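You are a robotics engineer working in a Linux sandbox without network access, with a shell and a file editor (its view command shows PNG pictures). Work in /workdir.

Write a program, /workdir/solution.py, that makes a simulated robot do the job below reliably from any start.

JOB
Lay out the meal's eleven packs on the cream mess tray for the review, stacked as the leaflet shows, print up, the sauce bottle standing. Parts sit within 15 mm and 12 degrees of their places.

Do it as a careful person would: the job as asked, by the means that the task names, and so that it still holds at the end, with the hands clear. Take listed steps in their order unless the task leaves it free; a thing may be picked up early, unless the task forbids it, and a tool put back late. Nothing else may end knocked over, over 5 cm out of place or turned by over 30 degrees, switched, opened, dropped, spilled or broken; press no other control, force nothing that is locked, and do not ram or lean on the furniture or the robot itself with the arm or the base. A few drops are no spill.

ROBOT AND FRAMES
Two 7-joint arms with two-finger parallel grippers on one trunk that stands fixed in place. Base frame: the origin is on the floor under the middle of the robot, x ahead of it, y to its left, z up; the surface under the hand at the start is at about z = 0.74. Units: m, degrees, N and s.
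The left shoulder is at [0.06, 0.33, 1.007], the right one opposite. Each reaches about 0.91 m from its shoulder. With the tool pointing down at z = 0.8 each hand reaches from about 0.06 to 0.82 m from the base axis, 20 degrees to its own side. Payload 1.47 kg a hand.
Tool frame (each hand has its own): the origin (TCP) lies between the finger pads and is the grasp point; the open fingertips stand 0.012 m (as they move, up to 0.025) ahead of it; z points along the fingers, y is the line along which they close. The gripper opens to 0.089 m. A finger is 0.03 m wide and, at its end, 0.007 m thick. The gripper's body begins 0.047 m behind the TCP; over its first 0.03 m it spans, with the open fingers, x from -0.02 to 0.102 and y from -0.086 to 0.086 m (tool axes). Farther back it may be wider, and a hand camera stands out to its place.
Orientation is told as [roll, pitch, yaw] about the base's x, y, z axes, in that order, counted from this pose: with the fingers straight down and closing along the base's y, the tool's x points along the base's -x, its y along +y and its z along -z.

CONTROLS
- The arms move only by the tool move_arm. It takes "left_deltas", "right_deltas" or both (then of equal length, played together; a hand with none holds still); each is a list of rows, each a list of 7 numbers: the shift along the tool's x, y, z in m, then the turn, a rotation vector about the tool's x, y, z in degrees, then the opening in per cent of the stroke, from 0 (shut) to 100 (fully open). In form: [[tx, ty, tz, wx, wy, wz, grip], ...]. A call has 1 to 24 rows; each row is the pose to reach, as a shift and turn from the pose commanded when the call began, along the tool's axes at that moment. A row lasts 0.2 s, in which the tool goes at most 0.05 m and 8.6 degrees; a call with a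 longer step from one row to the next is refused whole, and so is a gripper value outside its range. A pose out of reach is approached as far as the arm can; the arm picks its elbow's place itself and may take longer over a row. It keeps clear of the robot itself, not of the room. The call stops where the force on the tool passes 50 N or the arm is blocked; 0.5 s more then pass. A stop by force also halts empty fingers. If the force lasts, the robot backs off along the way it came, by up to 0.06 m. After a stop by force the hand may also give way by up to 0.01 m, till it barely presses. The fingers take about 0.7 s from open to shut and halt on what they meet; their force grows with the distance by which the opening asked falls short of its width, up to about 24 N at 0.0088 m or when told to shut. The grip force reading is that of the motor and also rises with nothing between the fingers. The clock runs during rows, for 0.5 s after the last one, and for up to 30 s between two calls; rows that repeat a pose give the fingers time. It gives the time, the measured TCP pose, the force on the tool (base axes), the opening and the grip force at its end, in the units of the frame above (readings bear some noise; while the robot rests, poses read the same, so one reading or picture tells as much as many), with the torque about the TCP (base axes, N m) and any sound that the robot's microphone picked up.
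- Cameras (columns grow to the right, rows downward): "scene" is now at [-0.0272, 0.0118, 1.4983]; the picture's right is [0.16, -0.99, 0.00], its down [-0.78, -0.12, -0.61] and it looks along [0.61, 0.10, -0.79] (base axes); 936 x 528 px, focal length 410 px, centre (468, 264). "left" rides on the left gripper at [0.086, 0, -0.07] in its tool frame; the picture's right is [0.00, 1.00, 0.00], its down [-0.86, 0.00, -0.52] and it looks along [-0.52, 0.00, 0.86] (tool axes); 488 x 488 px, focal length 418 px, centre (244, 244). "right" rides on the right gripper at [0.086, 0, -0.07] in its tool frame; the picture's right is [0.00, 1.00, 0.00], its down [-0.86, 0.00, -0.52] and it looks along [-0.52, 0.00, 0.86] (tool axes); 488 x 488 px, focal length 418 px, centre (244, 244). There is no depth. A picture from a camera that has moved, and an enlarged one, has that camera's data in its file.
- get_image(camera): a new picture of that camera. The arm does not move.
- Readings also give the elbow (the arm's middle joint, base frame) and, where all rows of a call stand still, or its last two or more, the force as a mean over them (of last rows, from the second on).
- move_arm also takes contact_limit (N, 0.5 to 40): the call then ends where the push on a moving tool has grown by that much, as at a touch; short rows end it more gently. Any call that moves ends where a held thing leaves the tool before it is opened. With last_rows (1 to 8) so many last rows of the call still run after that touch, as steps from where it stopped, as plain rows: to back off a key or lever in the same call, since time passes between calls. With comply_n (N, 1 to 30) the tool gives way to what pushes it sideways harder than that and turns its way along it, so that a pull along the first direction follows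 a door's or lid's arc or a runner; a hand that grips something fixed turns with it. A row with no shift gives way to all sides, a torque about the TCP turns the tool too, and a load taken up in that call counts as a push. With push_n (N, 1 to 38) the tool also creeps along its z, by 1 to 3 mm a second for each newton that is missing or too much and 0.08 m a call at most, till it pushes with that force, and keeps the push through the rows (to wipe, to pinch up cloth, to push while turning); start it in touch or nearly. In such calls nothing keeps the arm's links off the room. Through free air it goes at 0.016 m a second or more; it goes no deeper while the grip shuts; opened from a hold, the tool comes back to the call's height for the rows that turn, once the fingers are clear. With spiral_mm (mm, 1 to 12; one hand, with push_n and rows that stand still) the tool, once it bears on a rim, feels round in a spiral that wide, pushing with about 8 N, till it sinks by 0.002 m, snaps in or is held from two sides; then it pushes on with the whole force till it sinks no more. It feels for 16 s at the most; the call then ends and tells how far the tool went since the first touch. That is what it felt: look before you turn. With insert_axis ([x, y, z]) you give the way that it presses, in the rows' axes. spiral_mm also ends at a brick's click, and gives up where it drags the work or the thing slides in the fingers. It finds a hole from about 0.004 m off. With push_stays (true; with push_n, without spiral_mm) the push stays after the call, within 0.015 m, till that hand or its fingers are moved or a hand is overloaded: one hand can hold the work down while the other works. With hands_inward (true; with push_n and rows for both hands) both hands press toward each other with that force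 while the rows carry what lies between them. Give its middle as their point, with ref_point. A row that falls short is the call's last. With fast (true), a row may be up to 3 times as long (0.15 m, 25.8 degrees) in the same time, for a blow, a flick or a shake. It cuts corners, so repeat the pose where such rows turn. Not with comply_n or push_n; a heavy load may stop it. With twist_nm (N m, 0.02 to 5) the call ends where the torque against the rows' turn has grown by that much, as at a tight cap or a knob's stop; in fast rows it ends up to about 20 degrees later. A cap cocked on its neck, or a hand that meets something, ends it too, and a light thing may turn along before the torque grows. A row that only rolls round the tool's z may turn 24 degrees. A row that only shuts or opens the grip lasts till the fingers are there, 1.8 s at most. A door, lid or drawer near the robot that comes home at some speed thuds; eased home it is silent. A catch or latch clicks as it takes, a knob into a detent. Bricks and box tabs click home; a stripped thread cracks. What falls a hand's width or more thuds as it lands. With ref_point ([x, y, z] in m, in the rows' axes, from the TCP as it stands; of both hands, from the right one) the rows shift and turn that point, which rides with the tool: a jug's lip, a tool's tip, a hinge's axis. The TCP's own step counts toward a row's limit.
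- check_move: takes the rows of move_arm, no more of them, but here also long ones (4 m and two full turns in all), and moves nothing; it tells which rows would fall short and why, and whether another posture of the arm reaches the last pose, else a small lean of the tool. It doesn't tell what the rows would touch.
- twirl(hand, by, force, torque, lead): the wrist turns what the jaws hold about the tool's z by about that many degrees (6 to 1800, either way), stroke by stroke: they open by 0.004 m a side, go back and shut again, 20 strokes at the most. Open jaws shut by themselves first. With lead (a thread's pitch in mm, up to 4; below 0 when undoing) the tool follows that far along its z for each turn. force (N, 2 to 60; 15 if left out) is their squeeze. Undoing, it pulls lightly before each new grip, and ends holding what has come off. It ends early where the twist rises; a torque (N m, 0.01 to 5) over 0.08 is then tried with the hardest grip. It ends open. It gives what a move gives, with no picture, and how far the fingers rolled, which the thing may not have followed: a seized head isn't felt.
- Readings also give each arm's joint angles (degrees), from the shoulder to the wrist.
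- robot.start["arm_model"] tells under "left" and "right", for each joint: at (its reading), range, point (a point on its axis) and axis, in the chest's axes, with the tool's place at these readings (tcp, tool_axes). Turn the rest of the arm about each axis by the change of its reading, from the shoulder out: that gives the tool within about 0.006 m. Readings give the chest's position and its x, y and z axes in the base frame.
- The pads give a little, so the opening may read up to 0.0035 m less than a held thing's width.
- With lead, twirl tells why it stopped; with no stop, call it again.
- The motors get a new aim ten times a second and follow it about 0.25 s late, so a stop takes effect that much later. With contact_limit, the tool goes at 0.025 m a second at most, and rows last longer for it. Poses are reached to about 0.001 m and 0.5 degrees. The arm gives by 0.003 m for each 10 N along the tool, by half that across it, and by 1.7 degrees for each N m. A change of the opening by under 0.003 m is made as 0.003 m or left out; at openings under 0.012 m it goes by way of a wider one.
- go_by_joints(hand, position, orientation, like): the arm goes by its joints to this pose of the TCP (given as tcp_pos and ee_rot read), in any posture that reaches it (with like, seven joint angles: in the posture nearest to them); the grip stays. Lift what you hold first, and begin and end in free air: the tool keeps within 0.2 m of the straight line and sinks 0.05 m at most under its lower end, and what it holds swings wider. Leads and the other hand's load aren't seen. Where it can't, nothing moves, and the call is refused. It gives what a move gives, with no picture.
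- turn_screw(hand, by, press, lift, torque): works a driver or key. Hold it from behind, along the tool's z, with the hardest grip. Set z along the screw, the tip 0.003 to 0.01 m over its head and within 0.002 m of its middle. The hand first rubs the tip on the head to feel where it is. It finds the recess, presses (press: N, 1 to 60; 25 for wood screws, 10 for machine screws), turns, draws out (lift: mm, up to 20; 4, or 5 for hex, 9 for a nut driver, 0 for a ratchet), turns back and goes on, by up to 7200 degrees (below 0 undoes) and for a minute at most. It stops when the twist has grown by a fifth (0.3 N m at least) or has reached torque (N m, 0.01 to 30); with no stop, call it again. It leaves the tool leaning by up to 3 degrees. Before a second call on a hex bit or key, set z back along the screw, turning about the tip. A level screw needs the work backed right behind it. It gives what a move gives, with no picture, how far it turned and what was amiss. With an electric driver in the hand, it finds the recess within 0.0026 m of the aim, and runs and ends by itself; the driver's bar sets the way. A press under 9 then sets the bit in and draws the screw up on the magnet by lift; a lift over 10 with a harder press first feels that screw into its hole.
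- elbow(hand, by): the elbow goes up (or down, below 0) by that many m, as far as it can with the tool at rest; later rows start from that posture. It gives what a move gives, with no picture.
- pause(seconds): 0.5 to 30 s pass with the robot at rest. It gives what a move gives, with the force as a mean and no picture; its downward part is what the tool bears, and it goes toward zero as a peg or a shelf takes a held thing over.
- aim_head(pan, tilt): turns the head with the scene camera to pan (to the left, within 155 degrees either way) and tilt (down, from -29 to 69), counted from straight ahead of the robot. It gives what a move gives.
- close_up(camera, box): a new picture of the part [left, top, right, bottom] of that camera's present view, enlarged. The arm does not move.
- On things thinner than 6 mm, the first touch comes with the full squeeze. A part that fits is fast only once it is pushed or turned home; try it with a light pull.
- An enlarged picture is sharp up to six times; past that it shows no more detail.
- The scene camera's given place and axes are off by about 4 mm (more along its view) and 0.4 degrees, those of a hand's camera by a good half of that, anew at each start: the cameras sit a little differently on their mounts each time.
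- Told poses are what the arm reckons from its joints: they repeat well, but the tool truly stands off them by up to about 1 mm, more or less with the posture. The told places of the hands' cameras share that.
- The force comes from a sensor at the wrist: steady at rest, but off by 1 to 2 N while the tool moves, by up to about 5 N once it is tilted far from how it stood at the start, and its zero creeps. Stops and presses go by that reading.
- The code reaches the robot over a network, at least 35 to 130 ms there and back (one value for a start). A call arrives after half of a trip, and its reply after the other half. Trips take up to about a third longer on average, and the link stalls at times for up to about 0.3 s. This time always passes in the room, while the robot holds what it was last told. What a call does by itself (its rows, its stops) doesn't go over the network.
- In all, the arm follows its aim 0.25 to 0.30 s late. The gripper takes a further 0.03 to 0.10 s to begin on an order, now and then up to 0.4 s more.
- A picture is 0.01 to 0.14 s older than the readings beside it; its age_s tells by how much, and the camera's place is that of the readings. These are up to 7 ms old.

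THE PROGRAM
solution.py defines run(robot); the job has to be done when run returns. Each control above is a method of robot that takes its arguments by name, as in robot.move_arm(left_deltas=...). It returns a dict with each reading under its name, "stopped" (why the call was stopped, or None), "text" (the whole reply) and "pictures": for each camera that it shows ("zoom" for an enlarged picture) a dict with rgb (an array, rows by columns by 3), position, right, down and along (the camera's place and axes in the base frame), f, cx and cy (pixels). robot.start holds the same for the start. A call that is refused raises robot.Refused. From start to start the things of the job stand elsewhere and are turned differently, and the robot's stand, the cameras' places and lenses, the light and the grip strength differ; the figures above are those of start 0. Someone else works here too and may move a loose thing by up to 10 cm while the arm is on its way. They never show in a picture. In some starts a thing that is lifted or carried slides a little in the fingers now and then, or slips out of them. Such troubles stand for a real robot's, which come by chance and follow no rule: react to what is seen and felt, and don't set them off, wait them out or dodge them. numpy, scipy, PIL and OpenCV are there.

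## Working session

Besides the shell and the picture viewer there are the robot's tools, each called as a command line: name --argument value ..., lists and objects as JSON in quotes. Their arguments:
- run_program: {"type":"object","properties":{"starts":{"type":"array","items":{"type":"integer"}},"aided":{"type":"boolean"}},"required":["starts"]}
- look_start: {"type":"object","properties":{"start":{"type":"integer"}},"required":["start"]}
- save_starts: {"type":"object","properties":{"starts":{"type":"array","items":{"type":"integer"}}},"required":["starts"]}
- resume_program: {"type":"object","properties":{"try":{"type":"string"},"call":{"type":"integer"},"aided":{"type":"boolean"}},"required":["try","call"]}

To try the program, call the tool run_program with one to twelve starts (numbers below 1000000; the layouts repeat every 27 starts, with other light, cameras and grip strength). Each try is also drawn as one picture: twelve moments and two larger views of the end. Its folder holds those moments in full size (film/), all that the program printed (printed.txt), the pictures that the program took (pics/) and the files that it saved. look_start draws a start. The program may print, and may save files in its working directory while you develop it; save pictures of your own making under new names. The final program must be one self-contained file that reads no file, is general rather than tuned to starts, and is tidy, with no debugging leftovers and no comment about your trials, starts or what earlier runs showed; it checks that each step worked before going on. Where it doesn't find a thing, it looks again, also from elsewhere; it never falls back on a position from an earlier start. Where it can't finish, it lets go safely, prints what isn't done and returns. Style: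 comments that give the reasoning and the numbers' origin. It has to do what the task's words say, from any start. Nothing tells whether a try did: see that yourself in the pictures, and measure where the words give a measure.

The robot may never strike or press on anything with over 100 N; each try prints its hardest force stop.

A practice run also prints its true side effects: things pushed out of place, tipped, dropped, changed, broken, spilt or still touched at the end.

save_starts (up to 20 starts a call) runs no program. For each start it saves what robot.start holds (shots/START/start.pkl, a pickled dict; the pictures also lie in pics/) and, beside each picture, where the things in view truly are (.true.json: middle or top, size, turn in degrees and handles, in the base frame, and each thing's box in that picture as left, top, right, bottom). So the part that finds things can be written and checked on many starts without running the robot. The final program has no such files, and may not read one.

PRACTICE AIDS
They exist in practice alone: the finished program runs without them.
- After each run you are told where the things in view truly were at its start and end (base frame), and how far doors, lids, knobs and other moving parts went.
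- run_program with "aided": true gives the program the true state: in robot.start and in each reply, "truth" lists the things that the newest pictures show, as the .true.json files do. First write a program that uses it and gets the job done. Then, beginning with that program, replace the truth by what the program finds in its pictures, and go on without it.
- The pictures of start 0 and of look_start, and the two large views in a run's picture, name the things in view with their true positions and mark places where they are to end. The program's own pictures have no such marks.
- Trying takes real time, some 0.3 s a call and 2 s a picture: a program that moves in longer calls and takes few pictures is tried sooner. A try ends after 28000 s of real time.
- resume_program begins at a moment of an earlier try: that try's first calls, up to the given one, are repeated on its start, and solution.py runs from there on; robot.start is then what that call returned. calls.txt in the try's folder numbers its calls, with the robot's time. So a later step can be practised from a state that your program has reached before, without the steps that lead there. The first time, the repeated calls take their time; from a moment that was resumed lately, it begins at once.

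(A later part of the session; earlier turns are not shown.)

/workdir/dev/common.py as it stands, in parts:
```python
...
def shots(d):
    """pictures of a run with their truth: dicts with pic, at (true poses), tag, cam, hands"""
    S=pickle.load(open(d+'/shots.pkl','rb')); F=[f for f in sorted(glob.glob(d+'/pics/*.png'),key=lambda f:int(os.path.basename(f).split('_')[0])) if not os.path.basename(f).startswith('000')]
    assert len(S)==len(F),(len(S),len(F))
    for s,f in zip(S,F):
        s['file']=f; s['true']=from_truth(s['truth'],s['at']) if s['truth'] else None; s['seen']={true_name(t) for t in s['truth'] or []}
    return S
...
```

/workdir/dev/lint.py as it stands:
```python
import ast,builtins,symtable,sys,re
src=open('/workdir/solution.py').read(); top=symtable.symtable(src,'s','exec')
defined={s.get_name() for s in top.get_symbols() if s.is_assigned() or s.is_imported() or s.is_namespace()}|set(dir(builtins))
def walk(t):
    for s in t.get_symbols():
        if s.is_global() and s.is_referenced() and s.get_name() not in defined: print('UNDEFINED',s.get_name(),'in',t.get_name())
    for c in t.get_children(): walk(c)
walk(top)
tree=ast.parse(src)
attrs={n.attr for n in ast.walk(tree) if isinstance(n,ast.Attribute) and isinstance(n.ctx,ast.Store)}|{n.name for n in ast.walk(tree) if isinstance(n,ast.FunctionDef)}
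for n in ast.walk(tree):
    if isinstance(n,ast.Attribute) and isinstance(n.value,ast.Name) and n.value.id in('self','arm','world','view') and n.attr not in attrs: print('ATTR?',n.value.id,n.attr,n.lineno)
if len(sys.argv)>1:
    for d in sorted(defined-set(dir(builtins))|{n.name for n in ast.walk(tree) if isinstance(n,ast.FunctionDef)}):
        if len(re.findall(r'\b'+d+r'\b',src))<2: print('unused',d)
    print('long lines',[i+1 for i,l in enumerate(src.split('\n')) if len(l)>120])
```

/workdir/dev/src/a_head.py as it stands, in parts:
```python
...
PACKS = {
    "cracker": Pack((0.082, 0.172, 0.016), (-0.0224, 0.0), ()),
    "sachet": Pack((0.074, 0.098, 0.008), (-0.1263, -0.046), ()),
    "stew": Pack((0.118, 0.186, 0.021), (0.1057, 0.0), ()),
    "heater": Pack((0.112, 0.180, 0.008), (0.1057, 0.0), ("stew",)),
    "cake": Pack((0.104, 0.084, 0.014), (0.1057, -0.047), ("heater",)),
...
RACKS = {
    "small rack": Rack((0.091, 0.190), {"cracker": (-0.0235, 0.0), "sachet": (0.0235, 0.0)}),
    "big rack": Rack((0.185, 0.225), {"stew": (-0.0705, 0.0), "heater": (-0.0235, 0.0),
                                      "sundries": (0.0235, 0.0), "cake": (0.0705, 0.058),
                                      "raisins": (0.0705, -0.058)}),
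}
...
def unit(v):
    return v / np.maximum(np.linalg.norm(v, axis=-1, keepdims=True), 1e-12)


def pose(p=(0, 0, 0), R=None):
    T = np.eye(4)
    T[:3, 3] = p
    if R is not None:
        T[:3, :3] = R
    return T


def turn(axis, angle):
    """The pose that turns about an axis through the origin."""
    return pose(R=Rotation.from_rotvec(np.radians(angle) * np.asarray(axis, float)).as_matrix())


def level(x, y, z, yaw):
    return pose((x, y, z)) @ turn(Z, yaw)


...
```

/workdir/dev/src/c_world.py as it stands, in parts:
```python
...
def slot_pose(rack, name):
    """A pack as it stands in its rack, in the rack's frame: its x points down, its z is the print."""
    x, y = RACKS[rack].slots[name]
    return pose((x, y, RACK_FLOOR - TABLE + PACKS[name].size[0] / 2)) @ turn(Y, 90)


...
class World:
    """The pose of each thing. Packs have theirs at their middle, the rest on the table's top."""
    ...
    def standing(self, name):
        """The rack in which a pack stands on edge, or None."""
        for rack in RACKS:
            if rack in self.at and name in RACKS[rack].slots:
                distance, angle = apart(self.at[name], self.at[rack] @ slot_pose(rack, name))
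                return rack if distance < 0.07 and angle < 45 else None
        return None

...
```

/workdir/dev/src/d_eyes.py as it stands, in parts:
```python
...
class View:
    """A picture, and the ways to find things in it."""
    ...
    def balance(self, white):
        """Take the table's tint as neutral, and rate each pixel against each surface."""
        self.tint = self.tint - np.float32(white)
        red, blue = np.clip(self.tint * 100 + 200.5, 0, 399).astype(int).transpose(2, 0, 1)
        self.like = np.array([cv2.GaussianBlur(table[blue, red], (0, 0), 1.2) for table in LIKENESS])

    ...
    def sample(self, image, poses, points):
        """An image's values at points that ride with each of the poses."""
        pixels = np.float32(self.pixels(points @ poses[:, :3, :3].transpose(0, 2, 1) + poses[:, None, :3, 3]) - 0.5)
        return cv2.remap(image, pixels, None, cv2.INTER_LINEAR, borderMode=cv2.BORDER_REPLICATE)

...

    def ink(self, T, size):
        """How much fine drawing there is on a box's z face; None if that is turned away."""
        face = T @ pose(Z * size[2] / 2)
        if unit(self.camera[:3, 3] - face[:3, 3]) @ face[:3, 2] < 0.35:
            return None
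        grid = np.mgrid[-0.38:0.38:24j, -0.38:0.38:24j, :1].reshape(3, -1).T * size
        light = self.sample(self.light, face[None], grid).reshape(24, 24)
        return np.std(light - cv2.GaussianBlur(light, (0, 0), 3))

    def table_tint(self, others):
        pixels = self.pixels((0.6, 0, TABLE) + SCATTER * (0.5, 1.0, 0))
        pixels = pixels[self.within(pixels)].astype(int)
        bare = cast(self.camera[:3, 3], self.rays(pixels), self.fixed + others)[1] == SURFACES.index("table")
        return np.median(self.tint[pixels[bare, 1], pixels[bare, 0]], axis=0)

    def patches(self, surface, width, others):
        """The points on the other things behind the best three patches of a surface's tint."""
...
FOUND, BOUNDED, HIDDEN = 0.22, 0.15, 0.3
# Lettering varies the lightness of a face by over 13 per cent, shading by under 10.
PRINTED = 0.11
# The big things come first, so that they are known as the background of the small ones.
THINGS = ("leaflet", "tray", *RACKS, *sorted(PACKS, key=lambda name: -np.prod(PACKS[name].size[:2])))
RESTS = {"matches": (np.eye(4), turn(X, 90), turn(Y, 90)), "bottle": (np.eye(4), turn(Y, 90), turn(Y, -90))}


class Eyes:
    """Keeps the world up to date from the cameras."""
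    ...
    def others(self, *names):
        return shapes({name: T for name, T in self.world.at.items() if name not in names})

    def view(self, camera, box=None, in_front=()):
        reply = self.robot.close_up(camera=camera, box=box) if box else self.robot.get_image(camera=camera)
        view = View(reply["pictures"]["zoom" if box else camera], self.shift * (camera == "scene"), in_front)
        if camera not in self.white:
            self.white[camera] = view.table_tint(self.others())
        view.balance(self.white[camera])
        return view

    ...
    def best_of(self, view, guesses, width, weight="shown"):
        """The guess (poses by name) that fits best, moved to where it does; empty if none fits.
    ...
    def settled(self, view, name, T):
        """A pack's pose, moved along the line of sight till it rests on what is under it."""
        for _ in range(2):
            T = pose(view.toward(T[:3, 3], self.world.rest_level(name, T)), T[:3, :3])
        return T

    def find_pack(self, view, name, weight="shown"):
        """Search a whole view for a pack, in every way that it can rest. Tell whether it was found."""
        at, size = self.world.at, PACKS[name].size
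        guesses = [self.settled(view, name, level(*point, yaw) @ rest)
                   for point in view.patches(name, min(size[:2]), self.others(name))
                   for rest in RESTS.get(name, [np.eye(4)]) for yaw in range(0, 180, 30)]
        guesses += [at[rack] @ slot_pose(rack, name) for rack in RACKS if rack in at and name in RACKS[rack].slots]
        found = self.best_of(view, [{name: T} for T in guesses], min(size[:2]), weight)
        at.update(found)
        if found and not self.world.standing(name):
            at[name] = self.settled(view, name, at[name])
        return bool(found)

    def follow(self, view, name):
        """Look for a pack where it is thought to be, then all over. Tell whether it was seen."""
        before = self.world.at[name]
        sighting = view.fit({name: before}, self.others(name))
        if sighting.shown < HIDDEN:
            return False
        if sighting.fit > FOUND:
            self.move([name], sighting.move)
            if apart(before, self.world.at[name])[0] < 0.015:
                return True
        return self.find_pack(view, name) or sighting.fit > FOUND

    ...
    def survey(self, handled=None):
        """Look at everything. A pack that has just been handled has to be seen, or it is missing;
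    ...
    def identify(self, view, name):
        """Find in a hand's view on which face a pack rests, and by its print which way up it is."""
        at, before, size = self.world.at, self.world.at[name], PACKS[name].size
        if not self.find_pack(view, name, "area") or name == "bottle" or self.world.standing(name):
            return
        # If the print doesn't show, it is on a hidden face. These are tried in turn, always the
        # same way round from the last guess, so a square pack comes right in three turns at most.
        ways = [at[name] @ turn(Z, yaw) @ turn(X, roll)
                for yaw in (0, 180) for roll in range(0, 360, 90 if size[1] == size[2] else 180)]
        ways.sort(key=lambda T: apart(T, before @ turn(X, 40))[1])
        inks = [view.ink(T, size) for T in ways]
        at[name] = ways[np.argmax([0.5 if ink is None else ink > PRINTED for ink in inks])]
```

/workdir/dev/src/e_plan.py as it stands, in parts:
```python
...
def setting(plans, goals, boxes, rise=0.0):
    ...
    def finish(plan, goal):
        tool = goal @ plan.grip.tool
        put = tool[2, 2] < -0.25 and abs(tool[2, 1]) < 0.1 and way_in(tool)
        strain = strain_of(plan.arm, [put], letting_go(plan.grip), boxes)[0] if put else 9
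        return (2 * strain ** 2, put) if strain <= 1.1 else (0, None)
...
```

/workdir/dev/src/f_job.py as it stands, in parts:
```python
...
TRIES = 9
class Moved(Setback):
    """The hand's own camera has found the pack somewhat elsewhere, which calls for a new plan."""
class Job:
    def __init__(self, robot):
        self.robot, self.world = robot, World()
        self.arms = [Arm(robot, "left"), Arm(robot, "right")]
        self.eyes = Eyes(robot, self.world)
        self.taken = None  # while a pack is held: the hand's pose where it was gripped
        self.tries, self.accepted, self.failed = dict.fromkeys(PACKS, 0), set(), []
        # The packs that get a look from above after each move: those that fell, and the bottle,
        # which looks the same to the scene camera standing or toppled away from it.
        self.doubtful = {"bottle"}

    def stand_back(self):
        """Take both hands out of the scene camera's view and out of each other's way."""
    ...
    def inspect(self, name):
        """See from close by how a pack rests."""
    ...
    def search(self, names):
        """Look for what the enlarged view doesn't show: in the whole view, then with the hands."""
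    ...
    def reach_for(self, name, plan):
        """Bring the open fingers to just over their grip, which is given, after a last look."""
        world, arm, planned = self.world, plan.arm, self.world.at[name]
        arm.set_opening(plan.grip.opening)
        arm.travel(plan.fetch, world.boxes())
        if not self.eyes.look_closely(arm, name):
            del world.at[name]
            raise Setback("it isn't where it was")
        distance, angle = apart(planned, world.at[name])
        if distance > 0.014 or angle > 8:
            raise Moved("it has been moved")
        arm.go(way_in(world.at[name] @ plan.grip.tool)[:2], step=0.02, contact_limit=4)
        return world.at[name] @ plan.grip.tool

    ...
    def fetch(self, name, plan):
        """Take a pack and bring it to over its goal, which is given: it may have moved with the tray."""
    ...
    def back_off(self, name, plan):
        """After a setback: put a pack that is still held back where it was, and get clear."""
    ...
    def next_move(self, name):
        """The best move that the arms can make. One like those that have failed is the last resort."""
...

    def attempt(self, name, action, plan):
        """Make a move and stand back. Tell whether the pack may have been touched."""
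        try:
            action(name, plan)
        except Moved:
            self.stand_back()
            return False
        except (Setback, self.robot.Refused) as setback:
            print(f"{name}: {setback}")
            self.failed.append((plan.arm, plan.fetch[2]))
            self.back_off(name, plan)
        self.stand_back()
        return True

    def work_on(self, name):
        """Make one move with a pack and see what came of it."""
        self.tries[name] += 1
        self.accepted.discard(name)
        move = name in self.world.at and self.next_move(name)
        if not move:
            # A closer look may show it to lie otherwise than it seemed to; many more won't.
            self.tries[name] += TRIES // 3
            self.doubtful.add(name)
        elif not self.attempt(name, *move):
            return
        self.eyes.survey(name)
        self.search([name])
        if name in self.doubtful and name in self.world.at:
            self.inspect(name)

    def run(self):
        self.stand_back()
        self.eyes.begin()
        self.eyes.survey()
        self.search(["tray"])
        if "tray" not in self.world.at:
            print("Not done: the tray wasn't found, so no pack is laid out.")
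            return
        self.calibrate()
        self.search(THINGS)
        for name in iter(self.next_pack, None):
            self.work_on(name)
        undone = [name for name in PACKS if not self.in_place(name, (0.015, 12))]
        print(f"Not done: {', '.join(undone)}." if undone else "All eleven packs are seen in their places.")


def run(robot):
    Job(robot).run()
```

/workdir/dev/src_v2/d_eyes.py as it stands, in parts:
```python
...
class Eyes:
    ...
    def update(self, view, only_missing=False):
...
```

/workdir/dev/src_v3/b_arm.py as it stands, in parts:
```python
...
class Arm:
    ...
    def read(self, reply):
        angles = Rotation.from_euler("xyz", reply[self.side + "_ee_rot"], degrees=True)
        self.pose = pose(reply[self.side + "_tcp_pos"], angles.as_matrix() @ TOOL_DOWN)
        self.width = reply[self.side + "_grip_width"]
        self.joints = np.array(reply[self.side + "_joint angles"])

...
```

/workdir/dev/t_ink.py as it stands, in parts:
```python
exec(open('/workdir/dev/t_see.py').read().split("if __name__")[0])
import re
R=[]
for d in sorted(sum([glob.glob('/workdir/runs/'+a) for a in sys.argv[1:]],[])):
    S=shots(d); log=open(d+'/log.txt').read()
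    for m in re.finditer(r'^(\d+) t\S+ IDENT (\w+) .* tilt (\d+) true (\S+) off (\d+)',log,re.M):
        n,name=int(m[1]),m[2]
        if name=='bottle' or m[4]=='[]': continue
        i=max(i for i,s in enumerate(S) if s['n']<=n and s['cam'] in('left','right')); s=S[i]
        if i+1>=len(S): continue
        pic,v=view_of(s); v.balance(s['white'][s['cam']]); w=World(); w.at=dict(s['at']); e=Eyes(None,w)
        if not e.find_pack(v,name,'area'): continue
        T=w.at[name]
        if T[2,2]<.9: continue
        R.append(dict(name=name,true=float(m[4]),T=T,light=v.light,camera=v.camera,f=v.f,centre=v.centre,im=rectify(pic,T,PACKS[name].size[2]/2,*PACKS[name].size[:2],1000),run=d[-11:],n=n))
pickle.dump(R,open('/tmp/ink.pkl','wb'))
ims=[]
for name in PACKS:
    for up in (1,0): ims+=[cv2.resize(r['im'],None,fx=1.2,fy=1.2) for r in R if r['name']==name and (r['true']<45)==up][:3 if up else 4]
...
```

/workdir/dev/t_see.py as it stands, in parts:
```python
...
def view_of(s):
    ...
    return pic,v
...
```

View /workdir/dev/v/m.png

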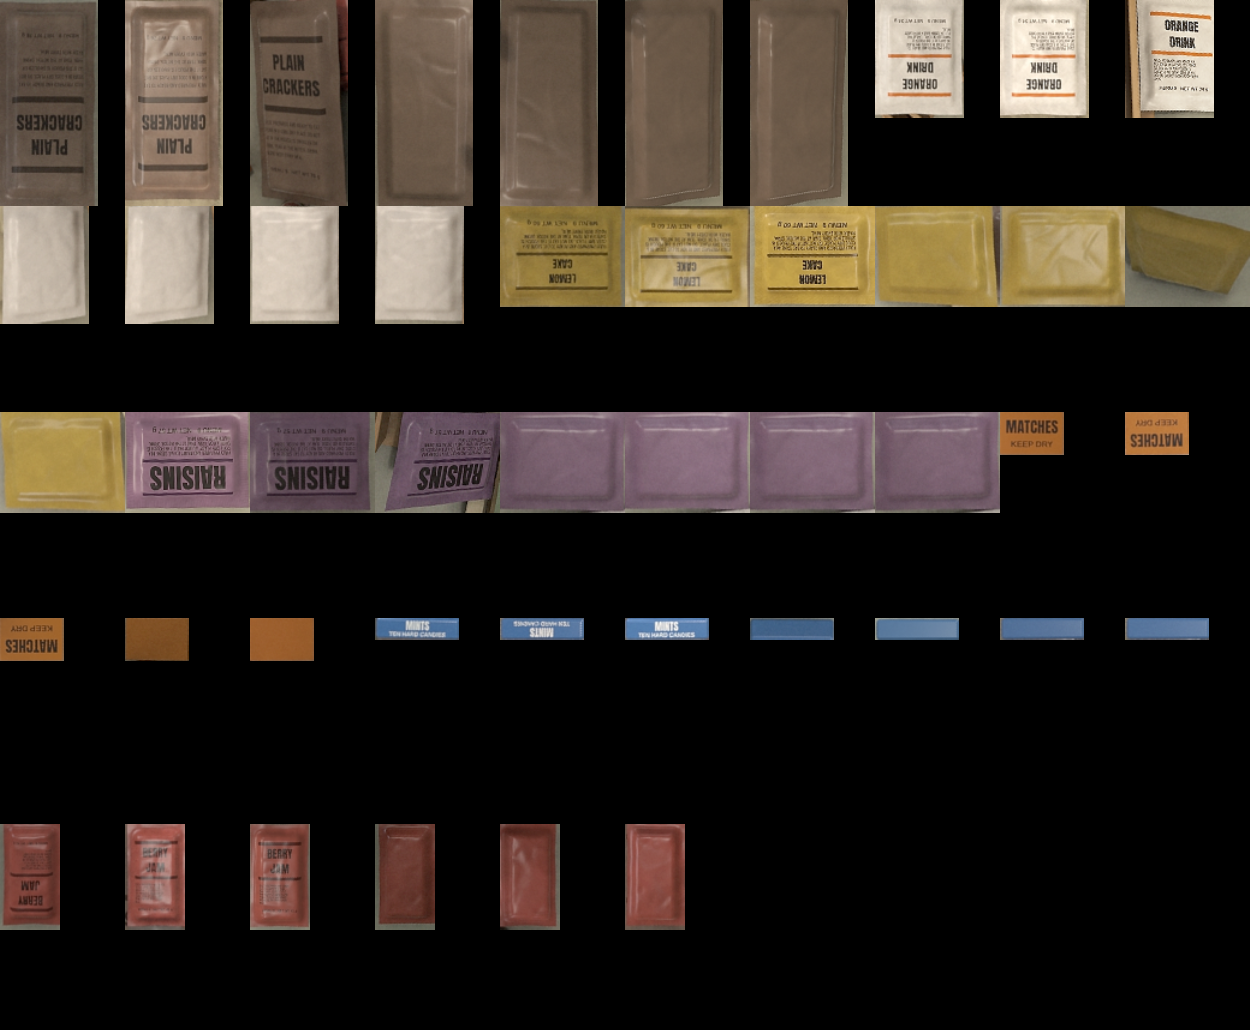

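```bash
cd /workdir/dev; cat > t_ink2.py <<'E'
exec(open('/workdir/dev/common.py').read())
R=pickle.load(open('/tmp/ink.pkl','rb'))
def grid(r,h,n):
    v=View.__new__(View); v.__dict__.update(r); size=PACKS[r['name']].size; face=r['T']@pose(Z*size[2]/2)
    g=np.mgrid[-h:h:n*1j,-h:h:n*1j,:1].reshape(3,-1).T*size
    return v.sample(v.light,face[None],g).reshape(n,n)
M={'std38':lambda r:np.std((f:=grid(r,.38,24))-cv2.GaussianBlur(f,(0,0),3))}
for h in(.22,.27):
  for n,sg in((24,3),(32,2),(32,1.3)):
    M['std%.2f/%d/%.1f'%(h,n,sg)]=lambda r,h=h,n=n,sg=sg:np.std((f:=grid(r,h,n))-cv2.GaussianBlur(f,(0,0),sg))
    M['med%.2f/%d/%.1f'%(h,n,sg)]=lambda r,h=h,n=n,sg=sg:np.median(np.abs((f:=grid(r,h,n))-cv2.GaussianBlur(f,(0,0),sg)))
for k,m in M.items():
    up=sorted((m(r),r['name'][:3]) for r in R if r['true']<45); dn=sorted(((m(r),r['name'][:3]) for r in R if r['true']>=45),reverse=True)
    print(k,'up',*['%.3f%s'%u for u in up[:3]],'down',*['%.3f%s'%u for u in dn[:4]],'ratio %.2f'%(up[0][0]/dn[0][0]))
print(len(up),len(dn))
E
OMP_NUM_THREADS=1 python3 t_ink2.py
```

```text
std38 up 0.146sac 0.153min 0.156cra down 0.137rai 0.113cak 0.112jam 0.110cak ratio 1.07
std0.22/24/3.0 up 0.125cak 0.137jam 0.140cak down 0.061jam 0.044cak 0.043cra 0.041cak ratio 2.05
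med0.22/24/3.0 up 0.076jam 0.076cak 0.078jam down 0.030cak 0.028jam 0.022cra 0.021jam ratio 2.51
std0.22/32/2.0 up 0.089min 0.092min 0.094cak down 0.031cra 0.031jam 0.030cak 0.030cak ratio 2.85
med0.22/32/2.0 up 0.049min 0.053min 0.053jam down 0.018cak 0.016cra 0.015cra 0.015cra ratio 2.69
std0.22/32/1.3 up 0.065min 0.068min 0.071min down 0.024cra 0.022cra 0.021cra 0.021cak ratio 2.75
med0.22/32/1.3 up 0.035min 0.036jam 0.036min down 0.013cra 0.012cra 0.012cak 0.012cra ratio 2.66
std0.27/24/3.0 up 0.121cak 0.137cak 0.140min down 0.081jam 0.049cak 0.047jam 0.046rai ratio 1.49
med0.27/24/3.0 up 0.071cak 0.084jam 0.086cak down 0.036jam 0.031cak 0.027jam 0.026jam ratio 1.95
std0.27/32/2.0 up 0.093min 0.095min 0.095min down 0.053jam 0.036cak 0.034jam 0.033cak ratio 1.75
med0.27/32/2.0 up 0.052min 0.054min 0.055cak down 0.022cak 0.021jam 0.018jam 0.017cak ratio 2.37
std0.27/32/1.3 up 0.071min 0.071min 0.072min down 0.036jam 0.027cak 0.027cak 0.027cra ratio 1.96
med0.27/32/1.3 up 0.034min 0.034min 0.038min down 0.015cak 0.014cra 0.014cra 0.014jam ratio 2.24
63 48
```

```bash
cd /workdir; grep -B22 -A6 "passed its limit" runs/022_start29/log.txt | cut -c1-200 | head -40; grep -B3 -A3 "left the tool" runs/022_start29/log.txt | cut -c1-200 | head; grep -A12 "set_down raisins" runs/022_start29/log.txt | grep -E "contact_limit': 3|set_down" | cut -c1-200
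```

```text
265 t440.7   move r 1  -> [0.3618, 0.311, 0.8159] [0.1, 75.1, -119.8] F[0.4, -0.5, -0.2] w0.0726 j [67, 59, 2, 104, 9, -58, -4]  
266 t441.9   move r 3  -> [0.384, 0.3489, 0.8039] [0.1, 75.0, -119.8] F[0.6, -1.1, -0.4] w0.0726 j [67, 66, 1, 91, 9, -52, -5]  
267 t444.0   move r 7 {'contact_limit': 1.5} -> [0.3844, 0.351, 0.7946] [0.1, 75.7, -119.8] F[0.3, -0.3, -0.2] w0.0726 j [67, 68, 1, 88, 9, -53, -5] stopped in row 7 (right hand): the arm was blocked 
268 t445.2   move r 2  -> [0.3844, 0.3513, 0.7951] [0.1, 75.8, -119.8] F[0.4, -0.5, 0.5] w0.0889 j [67, 68, 1, 88, 9, -53, -5]  
269 t446.6   move r 4  -> [0.3627, 0.3129, 0.8201] [0.1, 75.7, -119.8] F[0.4, -0.6, 0.3] w0.0889 j [66, 59, 2, 103, 9, -59, -4]  
270 t449.2   swing r -> [0.5663, -0.2123, 0.9891] [5.8, 37.6, -155.9] w0.0889 j [12, -10, 1, 142, 5, 11, -13] off 0 
271 t451.5   swing r -> [0.32, -0.5598, 1.0402] [-0.1, -0.1, 160.0] w0.0889 j [-40, -26, -2, 130, -1, 76, -21] off 2 
272 t451.5 MISSEEN cake 4/180
272 t451.5 RESULT cake(-105 -330/90) true (-104 -332 13/90)
273 t453.3   move l 2  -> [0.3203, 0.5599, 1.0406] [0.0, -0.2, -160.0] F[0.0, -0.2, 0.4] w0.0889 j [-40, -26, -1, 129, -1, 76, -21]  
274 t454.3   move r 2  -> [0.3204, -0.56, 1.04] [-0.1, -0.1, 160.1] F[0.1, 0.0, 0.2] w0.0889 j [-40, -26, -2, 130, -1, 76, -21]  
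275 t457.1   swing r -> [0.6007, -0.2209, 0.9847] [5.7, 26.9, -156.4] w0.0889 j [8, -1, 3, 126, 0, 28, -11] off 4 
276 t459.7   swing r -> [0.3505, 0.2652, 0.9368] [0.0, 55.2, -115.9] w0.0889 j [61, 23, 4, 123, 4, -21, -4] off 5 
278 t462.6   swing r -> [0.5993, -0.2135, 0.9849] [4.8, 27.3, -155.4] w0.0889 j [22, -2, -10, 126, 2, 27, -13] off 12 
279 t465.4   swing r -> [0.321, -0.5599, 1.0396] [0.1, 0.0, 160.1] w0.0889 j [-40, -26, -1, 130, -1, 76, -21] off 2 
279 t465.4 INK 0 0.096
279 t465.4 INK 180 None
279 t465.4 INK 0 0.096
279 t465.4 INK 180 None
279 t465.4 IDENT cake [0.403 0.375 0.747] tilt 180 true 90 off 48
279 t465.4 set_down cake left cost 3.5 grip 3.4 width 0.084
280 t467.7   move l 2  -> [0.3203, 0.5599, 1.0406] [0.0, -0.2, -160.0] F[0.1, -0.1, 0.3] w0.0889 j [-40, -26, -1, 129, -1, 76, -21]  
281 t469.6   swing l -> [0.429, 0.3972, 0.8474] [0.9, -35.5, 168.9] w0.0889 j [-6, 19, 0, 114, -9, 82, -12] off 6 stopped (left hand): the force on the tool passed its limit at 50 N (the readings are 
281 t469.6 SETBACK stopped (left hand): the force on the tool passed its limit at 50 N (the readings are from after the stop); the commanded pose is now the measured one
282 t471.4   swing l -> [0.3192, 0.5597, 1.0402] [0.0, 0.1, -160.1] w0.0889 j [-40, -26, -1, 130, 0, 76, -21] off 1 
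283 t471.4 RESULT cake(-68 -287/45) true (-68 -290 -32/45)
284 t474.2   move l 2  -> [0.3205, 0.5599, 1.0401] [0.0, 0.1, -160.1] F[0.1, -0.1, 0.4] w0.0889 j [-40, -26, -1, 130, 0, 76, -21]  
285 t475.2   move r 2  -> [0.3208, -0.5597, 1.0405] [0.1, 0.1, 160.1] F[0.2, -0.2, 0.2] w0.0889 j [-40, -26, -1, 130, -1, 76, -21]  
286 t477.1   swing r -> [0.5848, -0.2224, 0.9518] [5.7, 26.8, -156.2] w0.0889 j [9, -2, 3, 132, 0, 22, -11] off 3 
287 t479.0   swing r -> [0.3234, 0.2168, 0.8919] [0.0, 55.1, -115.9] w0.0889 j [62, 22, 4, 136, 2, -33, -3] off 3 
237 t399.2   move l 4 {'contact_limit': 4} -> [0.5252, -0.0931, 0.7964] [-0.2, 49.8, 99.1] F[-0.4, -1.6, 0.5] w0.0885 j [35, 34, 2, 110, 95, 32, -130]  
238 t400.6   move l 4 {'contact_limit': 3.0} -> [0.5254, -0.0925, 0.7823] [0.0, 49.8, 99.3] F[-0.7, -1.3, 2.5] w0.0889 j [34, 36, 2, 109, 97, 32, -132]  
240 t402.6   move l 2  -> [0.5264, -0.0932, 0.7897] [0.9, 50.5, 100.0] F[-2.4, 1.5, 14.0] w0.0642 j [34, 35, 2, 109, 96, 33, -130]  
241 t404.1   move l 3  -> [0.5249, -0.0931, 0.8094] [0.0, 49.8, 99.4] F[-0.4, -1.4, 0.6] w0.0167 j [35, 32, 2, 111, 94, 32, -127] stopped in row 3 (left hand): the held thing left the tool; the comman
241 t404.1 SETBACK stopped in row 3 (left hand): the held thing left the tool; the commanded pose is now the measured one
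242 t405.7   move l 5 {'contact_limit': 2.0} -> [0.5264, -0.0938, 0.7895] [1.1, 50.7, 100.2] F[-0.3, -1.4, 0.5] w0.0 j [34, 35, 2, 109, 96, 33, -131]  
243 t407.3   move l 2  -> [0.5261, -0.0933, 0.7894] [1.1, 50.7, 100.1] F[-0.3, -1.5, 0.5] w0.0889 j [34, 35, 2, 109, 96, 33, -131]  
244 t408.8   move l 4  -> [0.5211, -0.0588, 0.8328] [1.1, 50.6, 100.2] F[-0.5, -1.5, 0.5] w0.0889 j [32, 26, 1, 116, 91, 35, -127]  
335 t556.6 set_down raisins right cost 3.5 grip 3.4 width 0.084
342 t570.2   move r 4 {'contact_limit': 3.0} -> [0.7315, -0.1655, 0.7655] [-0.6, -39.8, 85.1] F[0.4, 0.0, 3.4] w0.0889 j [2, 56, 2, 73, 48, 55, 68]  
354 t586.7 set_down raisins right cost 6.0 grip 5.8 width 0.084
361 t599.6   move r 4 {'contact_limit': 3.0} -> [0.7347, -0.1979, 0.7687] [0.0, 50.0, -93.4] F[0.0, 0.0, 0.5] w0.0889 j [-4, 61, 3, 67, 54, 65, -120] stopped in row 4 (right hand): the force on the to
372 t617.4 set_down raisins right cost 4.7 grip 4.7 width 0.084
379 t630.1   move r 4 {'contact_limit': 3.0} -> [0.7293, -0.1896, 0.7676] [-0.1, -39.9, 85.9] F[0.6, -0.1, 1.9] w0.0889 j [0, 56, 1, 72, 47, 58, 67] stopped in row 4 (right hand): the force on the too
390 t647.9 set_down raisins right cost 1.8 grip 1.7 width 0.084
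396 t659.5   move r 4 {'contact_limit': 3.0} -> [0.7318, -0.1664, 0.7631] [0.0, -15.0, 87.4] F[0.2, 0.2, 0.3] w0.0889 j [10, 56, 0, 67, 18, 54, 92] stopped in row 4 (right hand): the force on the tool
406 t678.1 set_down raisins right cost 3.0 grip 2.9 width 0.084
412 t691.3   move r 4 {'contact_limit': 3.0} -> [0.7282, -0.1928, 0.7643] [-0.1, -14.9, 87.7] F[0.5, 0.0, 1.5] w0.0889 j [7, 54, 1, 70, 17, 54, 90] stopped in row 4 (right hand): the force on the tool
422 t709.9 set_down raisins right cost 2.4 grip 2.4 width 0.084
428 t721.8   move r 4 {'contact_limit': 3.0} -> [0.7352, -0.1706, 0.766] [0.0, 27.8, -94.3] F[0.1, 0.0, 0.0] w0.0889 j [4, 56, 2, 70, 32, 54, -99] stopped in row 4 (right hand): the force on the tool 
438 t740.2 set_down raisins right cost 3.0 grip 2.9 width 0.084
444 t752.7   move r 4 {'contact_limit': 3.0} -> [0.7358, -0.1951, 0.7645] [-0.2, 15.0, -92.3] F[-0.1, 0.3, -0.1] w0.0889 j [6, 56, 3, 67, 15, 56, -89] stopped in row 4 (right hand): the force on the t
454 t771.0 set_down raisins right cost 3.5 grip 3.4 width 0.084
461 t784.0   move r 4 {'contact_limit': 3.0} -> [0.733, -0.1626, 0.7638] [0.0, -39.9, 88.4] F[-0.3, 0.2, 0.1] w0.0889 j [3, 59, 1, 67, 47, 60, 68]  
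```

```bash
cd /workdir/dev; python3 - <<'E'
def sub(f,a,b):
    s=open('src/'+f).read(); assert s.count(a)==1,(f,a,s.count(a)); open('src/'+f,'w').write(s.replace(a,b))
def span(f,a,b,new):
    s=open('src/'+f).read(); i=s.index(a); j=s.index(b,i) if b else len(s); open('src/'+f,'w').write(s[:i]+new+s[j:])
span('d_eyes.py','    def ink(self','    def table_tint(','''    def ink(self, T, size):
        """How much fine drawing there is on a box's z face; None if that is turned away. Only the
        middle counts, since a pouch has highlights round its pillow."""
        face = T @ pose(Z * size[2] / 2)
        if unit(self.camera[:3, 3] - face[:3, 3]) @ face[:3, 2] < 0.35:
            return None
        grid = np.mgrid[-0.22:0.22:32j, -0.22:0.22:32j, :1].reshape(3, -1).T * size
        light = self.sample(self.light, face[None], grid).reshape(32, 32)
        return np.std(light - cv2.GaussianBlur(light, (0, 0), 2))

''')
sub('d_eyes.py','''# Lettering varies the lightness of a face by over 13 per cent, shading by under 10.
PRINTED = 0.11
''','''# Lettering varies the lightness of a face by 9 per cent or more, the creases of a plain one by 3.
PRINTED = 0.055
''')
sub('d_eyes.py','''RESTS = {"matches": (np.eye(4), turn(X, 90), turn(Y, 90)), "bottle": (np.eye(4), turn(Y, 90), turn(Y, -90))}
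''','')
span('d_eyes.py','    def find_pack(self','    def follow(','''    def find_pack(self, view, name, closely=False):
        """Search a whole view for a pack and tell whether it was found. Only from close by can a
        pack on edge be told from a flat one: the right outline accounts for the most of its patch."""
        at, width = self.world.at, min(PACKS[name].size[:2])
        tipped = [turn(Y, 90), turn(Y, -90)] if name == "bottle" else [turn(X, 90), turn(Y, 90)] if closely else []
        guesses = [self.settled(view, name, level(*point, yaw) @ rest)
                   for point in view.patches(name, width, self.others(name))
                   for rest in (np.eye(4), *tipped) for yaw in range(0, 180, 30)]
        guesses += [at[rack] @ slot_pose(rack, name) for rack in RACKS if rack in at and name in RACKS[rack].slots]
        found = self.best_of(view, [{name: T} for T in guesses], width, "area" if closely else "shown")
        at.update(found)
        if found and not self.world.standing(name):
            at[name] = self.settled(view, name, at[name])
        return bool(found)

''')
sub('d_eyes.py','self.find_pack(view, name, "area")','self.find_pack(view, name, closely=True)')
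sub('e_plan.py','tool[2, 2] < -0.25','tool[2, 2] < -0.33')
sub('f_job.py','''        if distance > 0.014 or angle > 8:
            raise Moved("it has been moved")
''','''        # A pack that leans on something seems to lie elsewhere from every side; one new plan will do.
        if distance > 0.04 or (not self.replanned and (distance > 0.014 or angle > 8)):
            raise Moved("it has been moved")
''')
span('f_job.py','    def attempt(','    def run(self','''    def attempt(self, name, action, plan):
        """Make a move, whatever comes of it, and stand back."""
        moved_away = False
        try:
            action(name, plan)
        except Moved:
            moved_away = True
        except (Setback, self.robot.Refused) as setback:
            print(f"{name}: {setback}")
            self.failed.append((plan.arm, plan.fetch[2]))
            self.back_off(name, plan)
        self.replanned = moved_away
        self.stand_back()

    def work_on(self, name):
        """Make one move with a pack and see what came of it."""
        self.tries[name] += 1
        self.accepted.discard(name)
        move = name in self.world.at and self.next_move(name)
        if move:
            self.attempt(name, *move)
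            if self.replanned:
                return
        else:
            # A closer look may show it to lie otherwise than it seemed to; many more won't.
            self.tries[name] += TRIES // 3
            self.doubtful.add(name)
        self.eyes.survey(name)
        self.search([name])
        if name in self.doubtful and name in self.world.at:
            self.inspect(name)

''')
sub('f_job.py','''        self.taken = None  # while''','''        self.replanned = False  # whether the last move was given up for a new plan
        self.taken = None  # while''')
E
./build.sh final; awk 'length>120{print FILENAME":"FNR": "$0}' src/*.py; sed -i "s/e.find_pack(v,name,'area')/e.find_pack(v,name,True)/" t_ink.py
cat > t_ident.py <<'E'
"""replay identify on recorded inspect pictures"""
exec(open('/workdir/dev/t_see.py').read().split("if __name__")[0])
import re
from multiprocessing import Pool
def work(d):
    S=shots(d); log=open(d+'/log.txt').read(); out=[]; k=0
    for m in re.finditer(r'^(\d+) t\S+ IDENT (\w+) .* tilt (\d+) true (\S+) off (\d+)',log,re.M):
        n,name=int(m[1]),m[2]
        if m[4]=='[]': continue
        s=[s for s in S if s['n']<=n and s['cam'] in('left','right')][-1]
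        pic,v=view_of(s); v.balance(s['white'][s['cam']]); w=World(); w.at=dict(s['at']); e=Eyes(None,w); t0=time.time(); B=w.at[name]; e.identify(v,name)
        T=w.at[name]; tilt=np.degrees(np.arccos(np.clip(T[2,2],-1,1))); off=np.linalg.norm(T[:3,3]-s['true'][name][:3,3])*1e3; k+=1
        if abs(tilt-float(m[4]))>45 or off>max(8,int(m[5])+3) or T is B: out.append('%d %s %.0f~%s/%.0f%s %.0fs;'%(n,name,tilt,m[4],off,'?'*(T is B),time.time()-t0))
    return d[-11:],k,*out
if __name__=='__main__':
    for r in Pool(2).imap(work,sorted(sum([glob.glob('/workdir/runs/'+a) for a in sys.argv[1:]],[]))): print(*r,flush=True)
E
OMP_NUM_THREADS=1 timeout 560 python3 t_ident.py '021_*' '022_*'
```

```text
long lines [324, 325, 454, 550, 763, 766, 769, 911, 1078, 1275]
1490 solution.py
src/b_arm.py:174:             hops = np.concatenate([np.linspace(a, b, int(np.abs(b - a)[:6].max() // 70) + 2)[1:] for a, b in zip(keys, keys[1:])])
src/b_arm.py:175:             swing = np.concatenate([np.linspace(a, b, int(np.abs(b - a).max() // 4) + 3) for a, b in zip(keys, keys[1:])])
src/c_world.py:65:         return name in self.at and (np.abs(carry(inv(self.at["tray"]), self.at[name][:3, 3])[:2]) < np.divide(TRAY_SIZE, 2)).all()
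src/d_eyes.py:57:         return [(name, np.eye(4), (x - inset, y - inset, z * share)) for inset, share in ((0, 0.05), (0.018, 0.5), (0.03, 0.85))]
src/d_eyes.py:270:         ink = cv2.GaussianBlur(np.minimum(np.abs(self.light - cv2.GaussianBlur(self.light, (0, 0), 2)), 0.15), (0, 0), 3)
src/d_eyes.py:273:             return carry(turn(Y, LEAFLET_LEAN - 90), border(0, LEAFLET_LENGTH, -LEAFLET_WIDTH / 2, LEAFLET_WIDTH / 2, out, 12))
src/d_eyes.py:276:             return self.step(self.light, poses, sheet(-0.005), sheet(0.006), 0.3) + 10 * self.sample(ink, poses, sheet(-0.06)).mean(1)
src/d_eyes.py:418:         self.box = np.r_[np.maximum(pixels.min(0), 0), np.minimum(pixels.max(0), view.light.shape[::-1])].astype(int).tolist()
src/e_plan.py:102:     options = [((steep - 45) / 12 + (first - 45) / 20 + spare / 0.008 + (25 - flatter) / 50, first, steep, spare, flatter)
src/f_job.py:96:                     and (not carried or arm.route(plan.fetch[-1], fetch[-1], plan.put, load, world.boxes(without=(name,)))))
/021_start1 10
021_start19 11 194 mints 90~180/2 0s;
021_start28 8
/021_start5 10
/021_start8 12
/021_start9 12
022_start29 20
022_start31 14
022_start32 15
022_start33 13
022_start35 12
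```

```bash
cd /workdir/dev; ls; wc -l src/*.py; cat build.sh
```

```text
base.py
build.sh
common.py
exp1.py
exp1lib.py
exp2.py
exp3.py
exp4.py
exp5.py
harness.py
hook_drop.py
ik.py
leaflets.json
lint.py
plot.py
src
src_v1
src_v2
src_v3
t_bot.py
t_bot2.py
t_close.py
t_col.py
t_dry.py
t_err.py
t_fall.py
t_first.py
t_fit.py
t_flip.py
t_ident.py
t_ik.py
t_ink.py
t_ink2.py
t_judge.py
t_leaf.py
t_margin.py
t_mover.py
t_plan.py
t_ref.py
t_replay.py
t_see.py
t_spot.py
t_tint.py
t_tintplot.py
t_tray.py
t_why.py
t_why2.py
truthlib.py
v
  150 src/a_head.py
  239 src/b_arm.py
  104 src/c_world.py
  483 src/d_eyes.py
  203 src/e_plan.py
  311 src/f_job.py
 1490 total
#!/bin/bash
# build.sh final | dev [hookfile]
cd /workdir; cat dev/src/*.py > solution.py
if [ "$1" != final ]; then
  cat dev/truthlib.py dev/harness.py >> solution.py
  python3 -c "import sys;print('HOOK =',repr(open(sys.argv[1]).read() if len(sys.argv)>1 else ''))" $2 >> solution.py
  python3 dev/lint.py
else python3 dev/lint.py v; fi
wc -l solution.py
```

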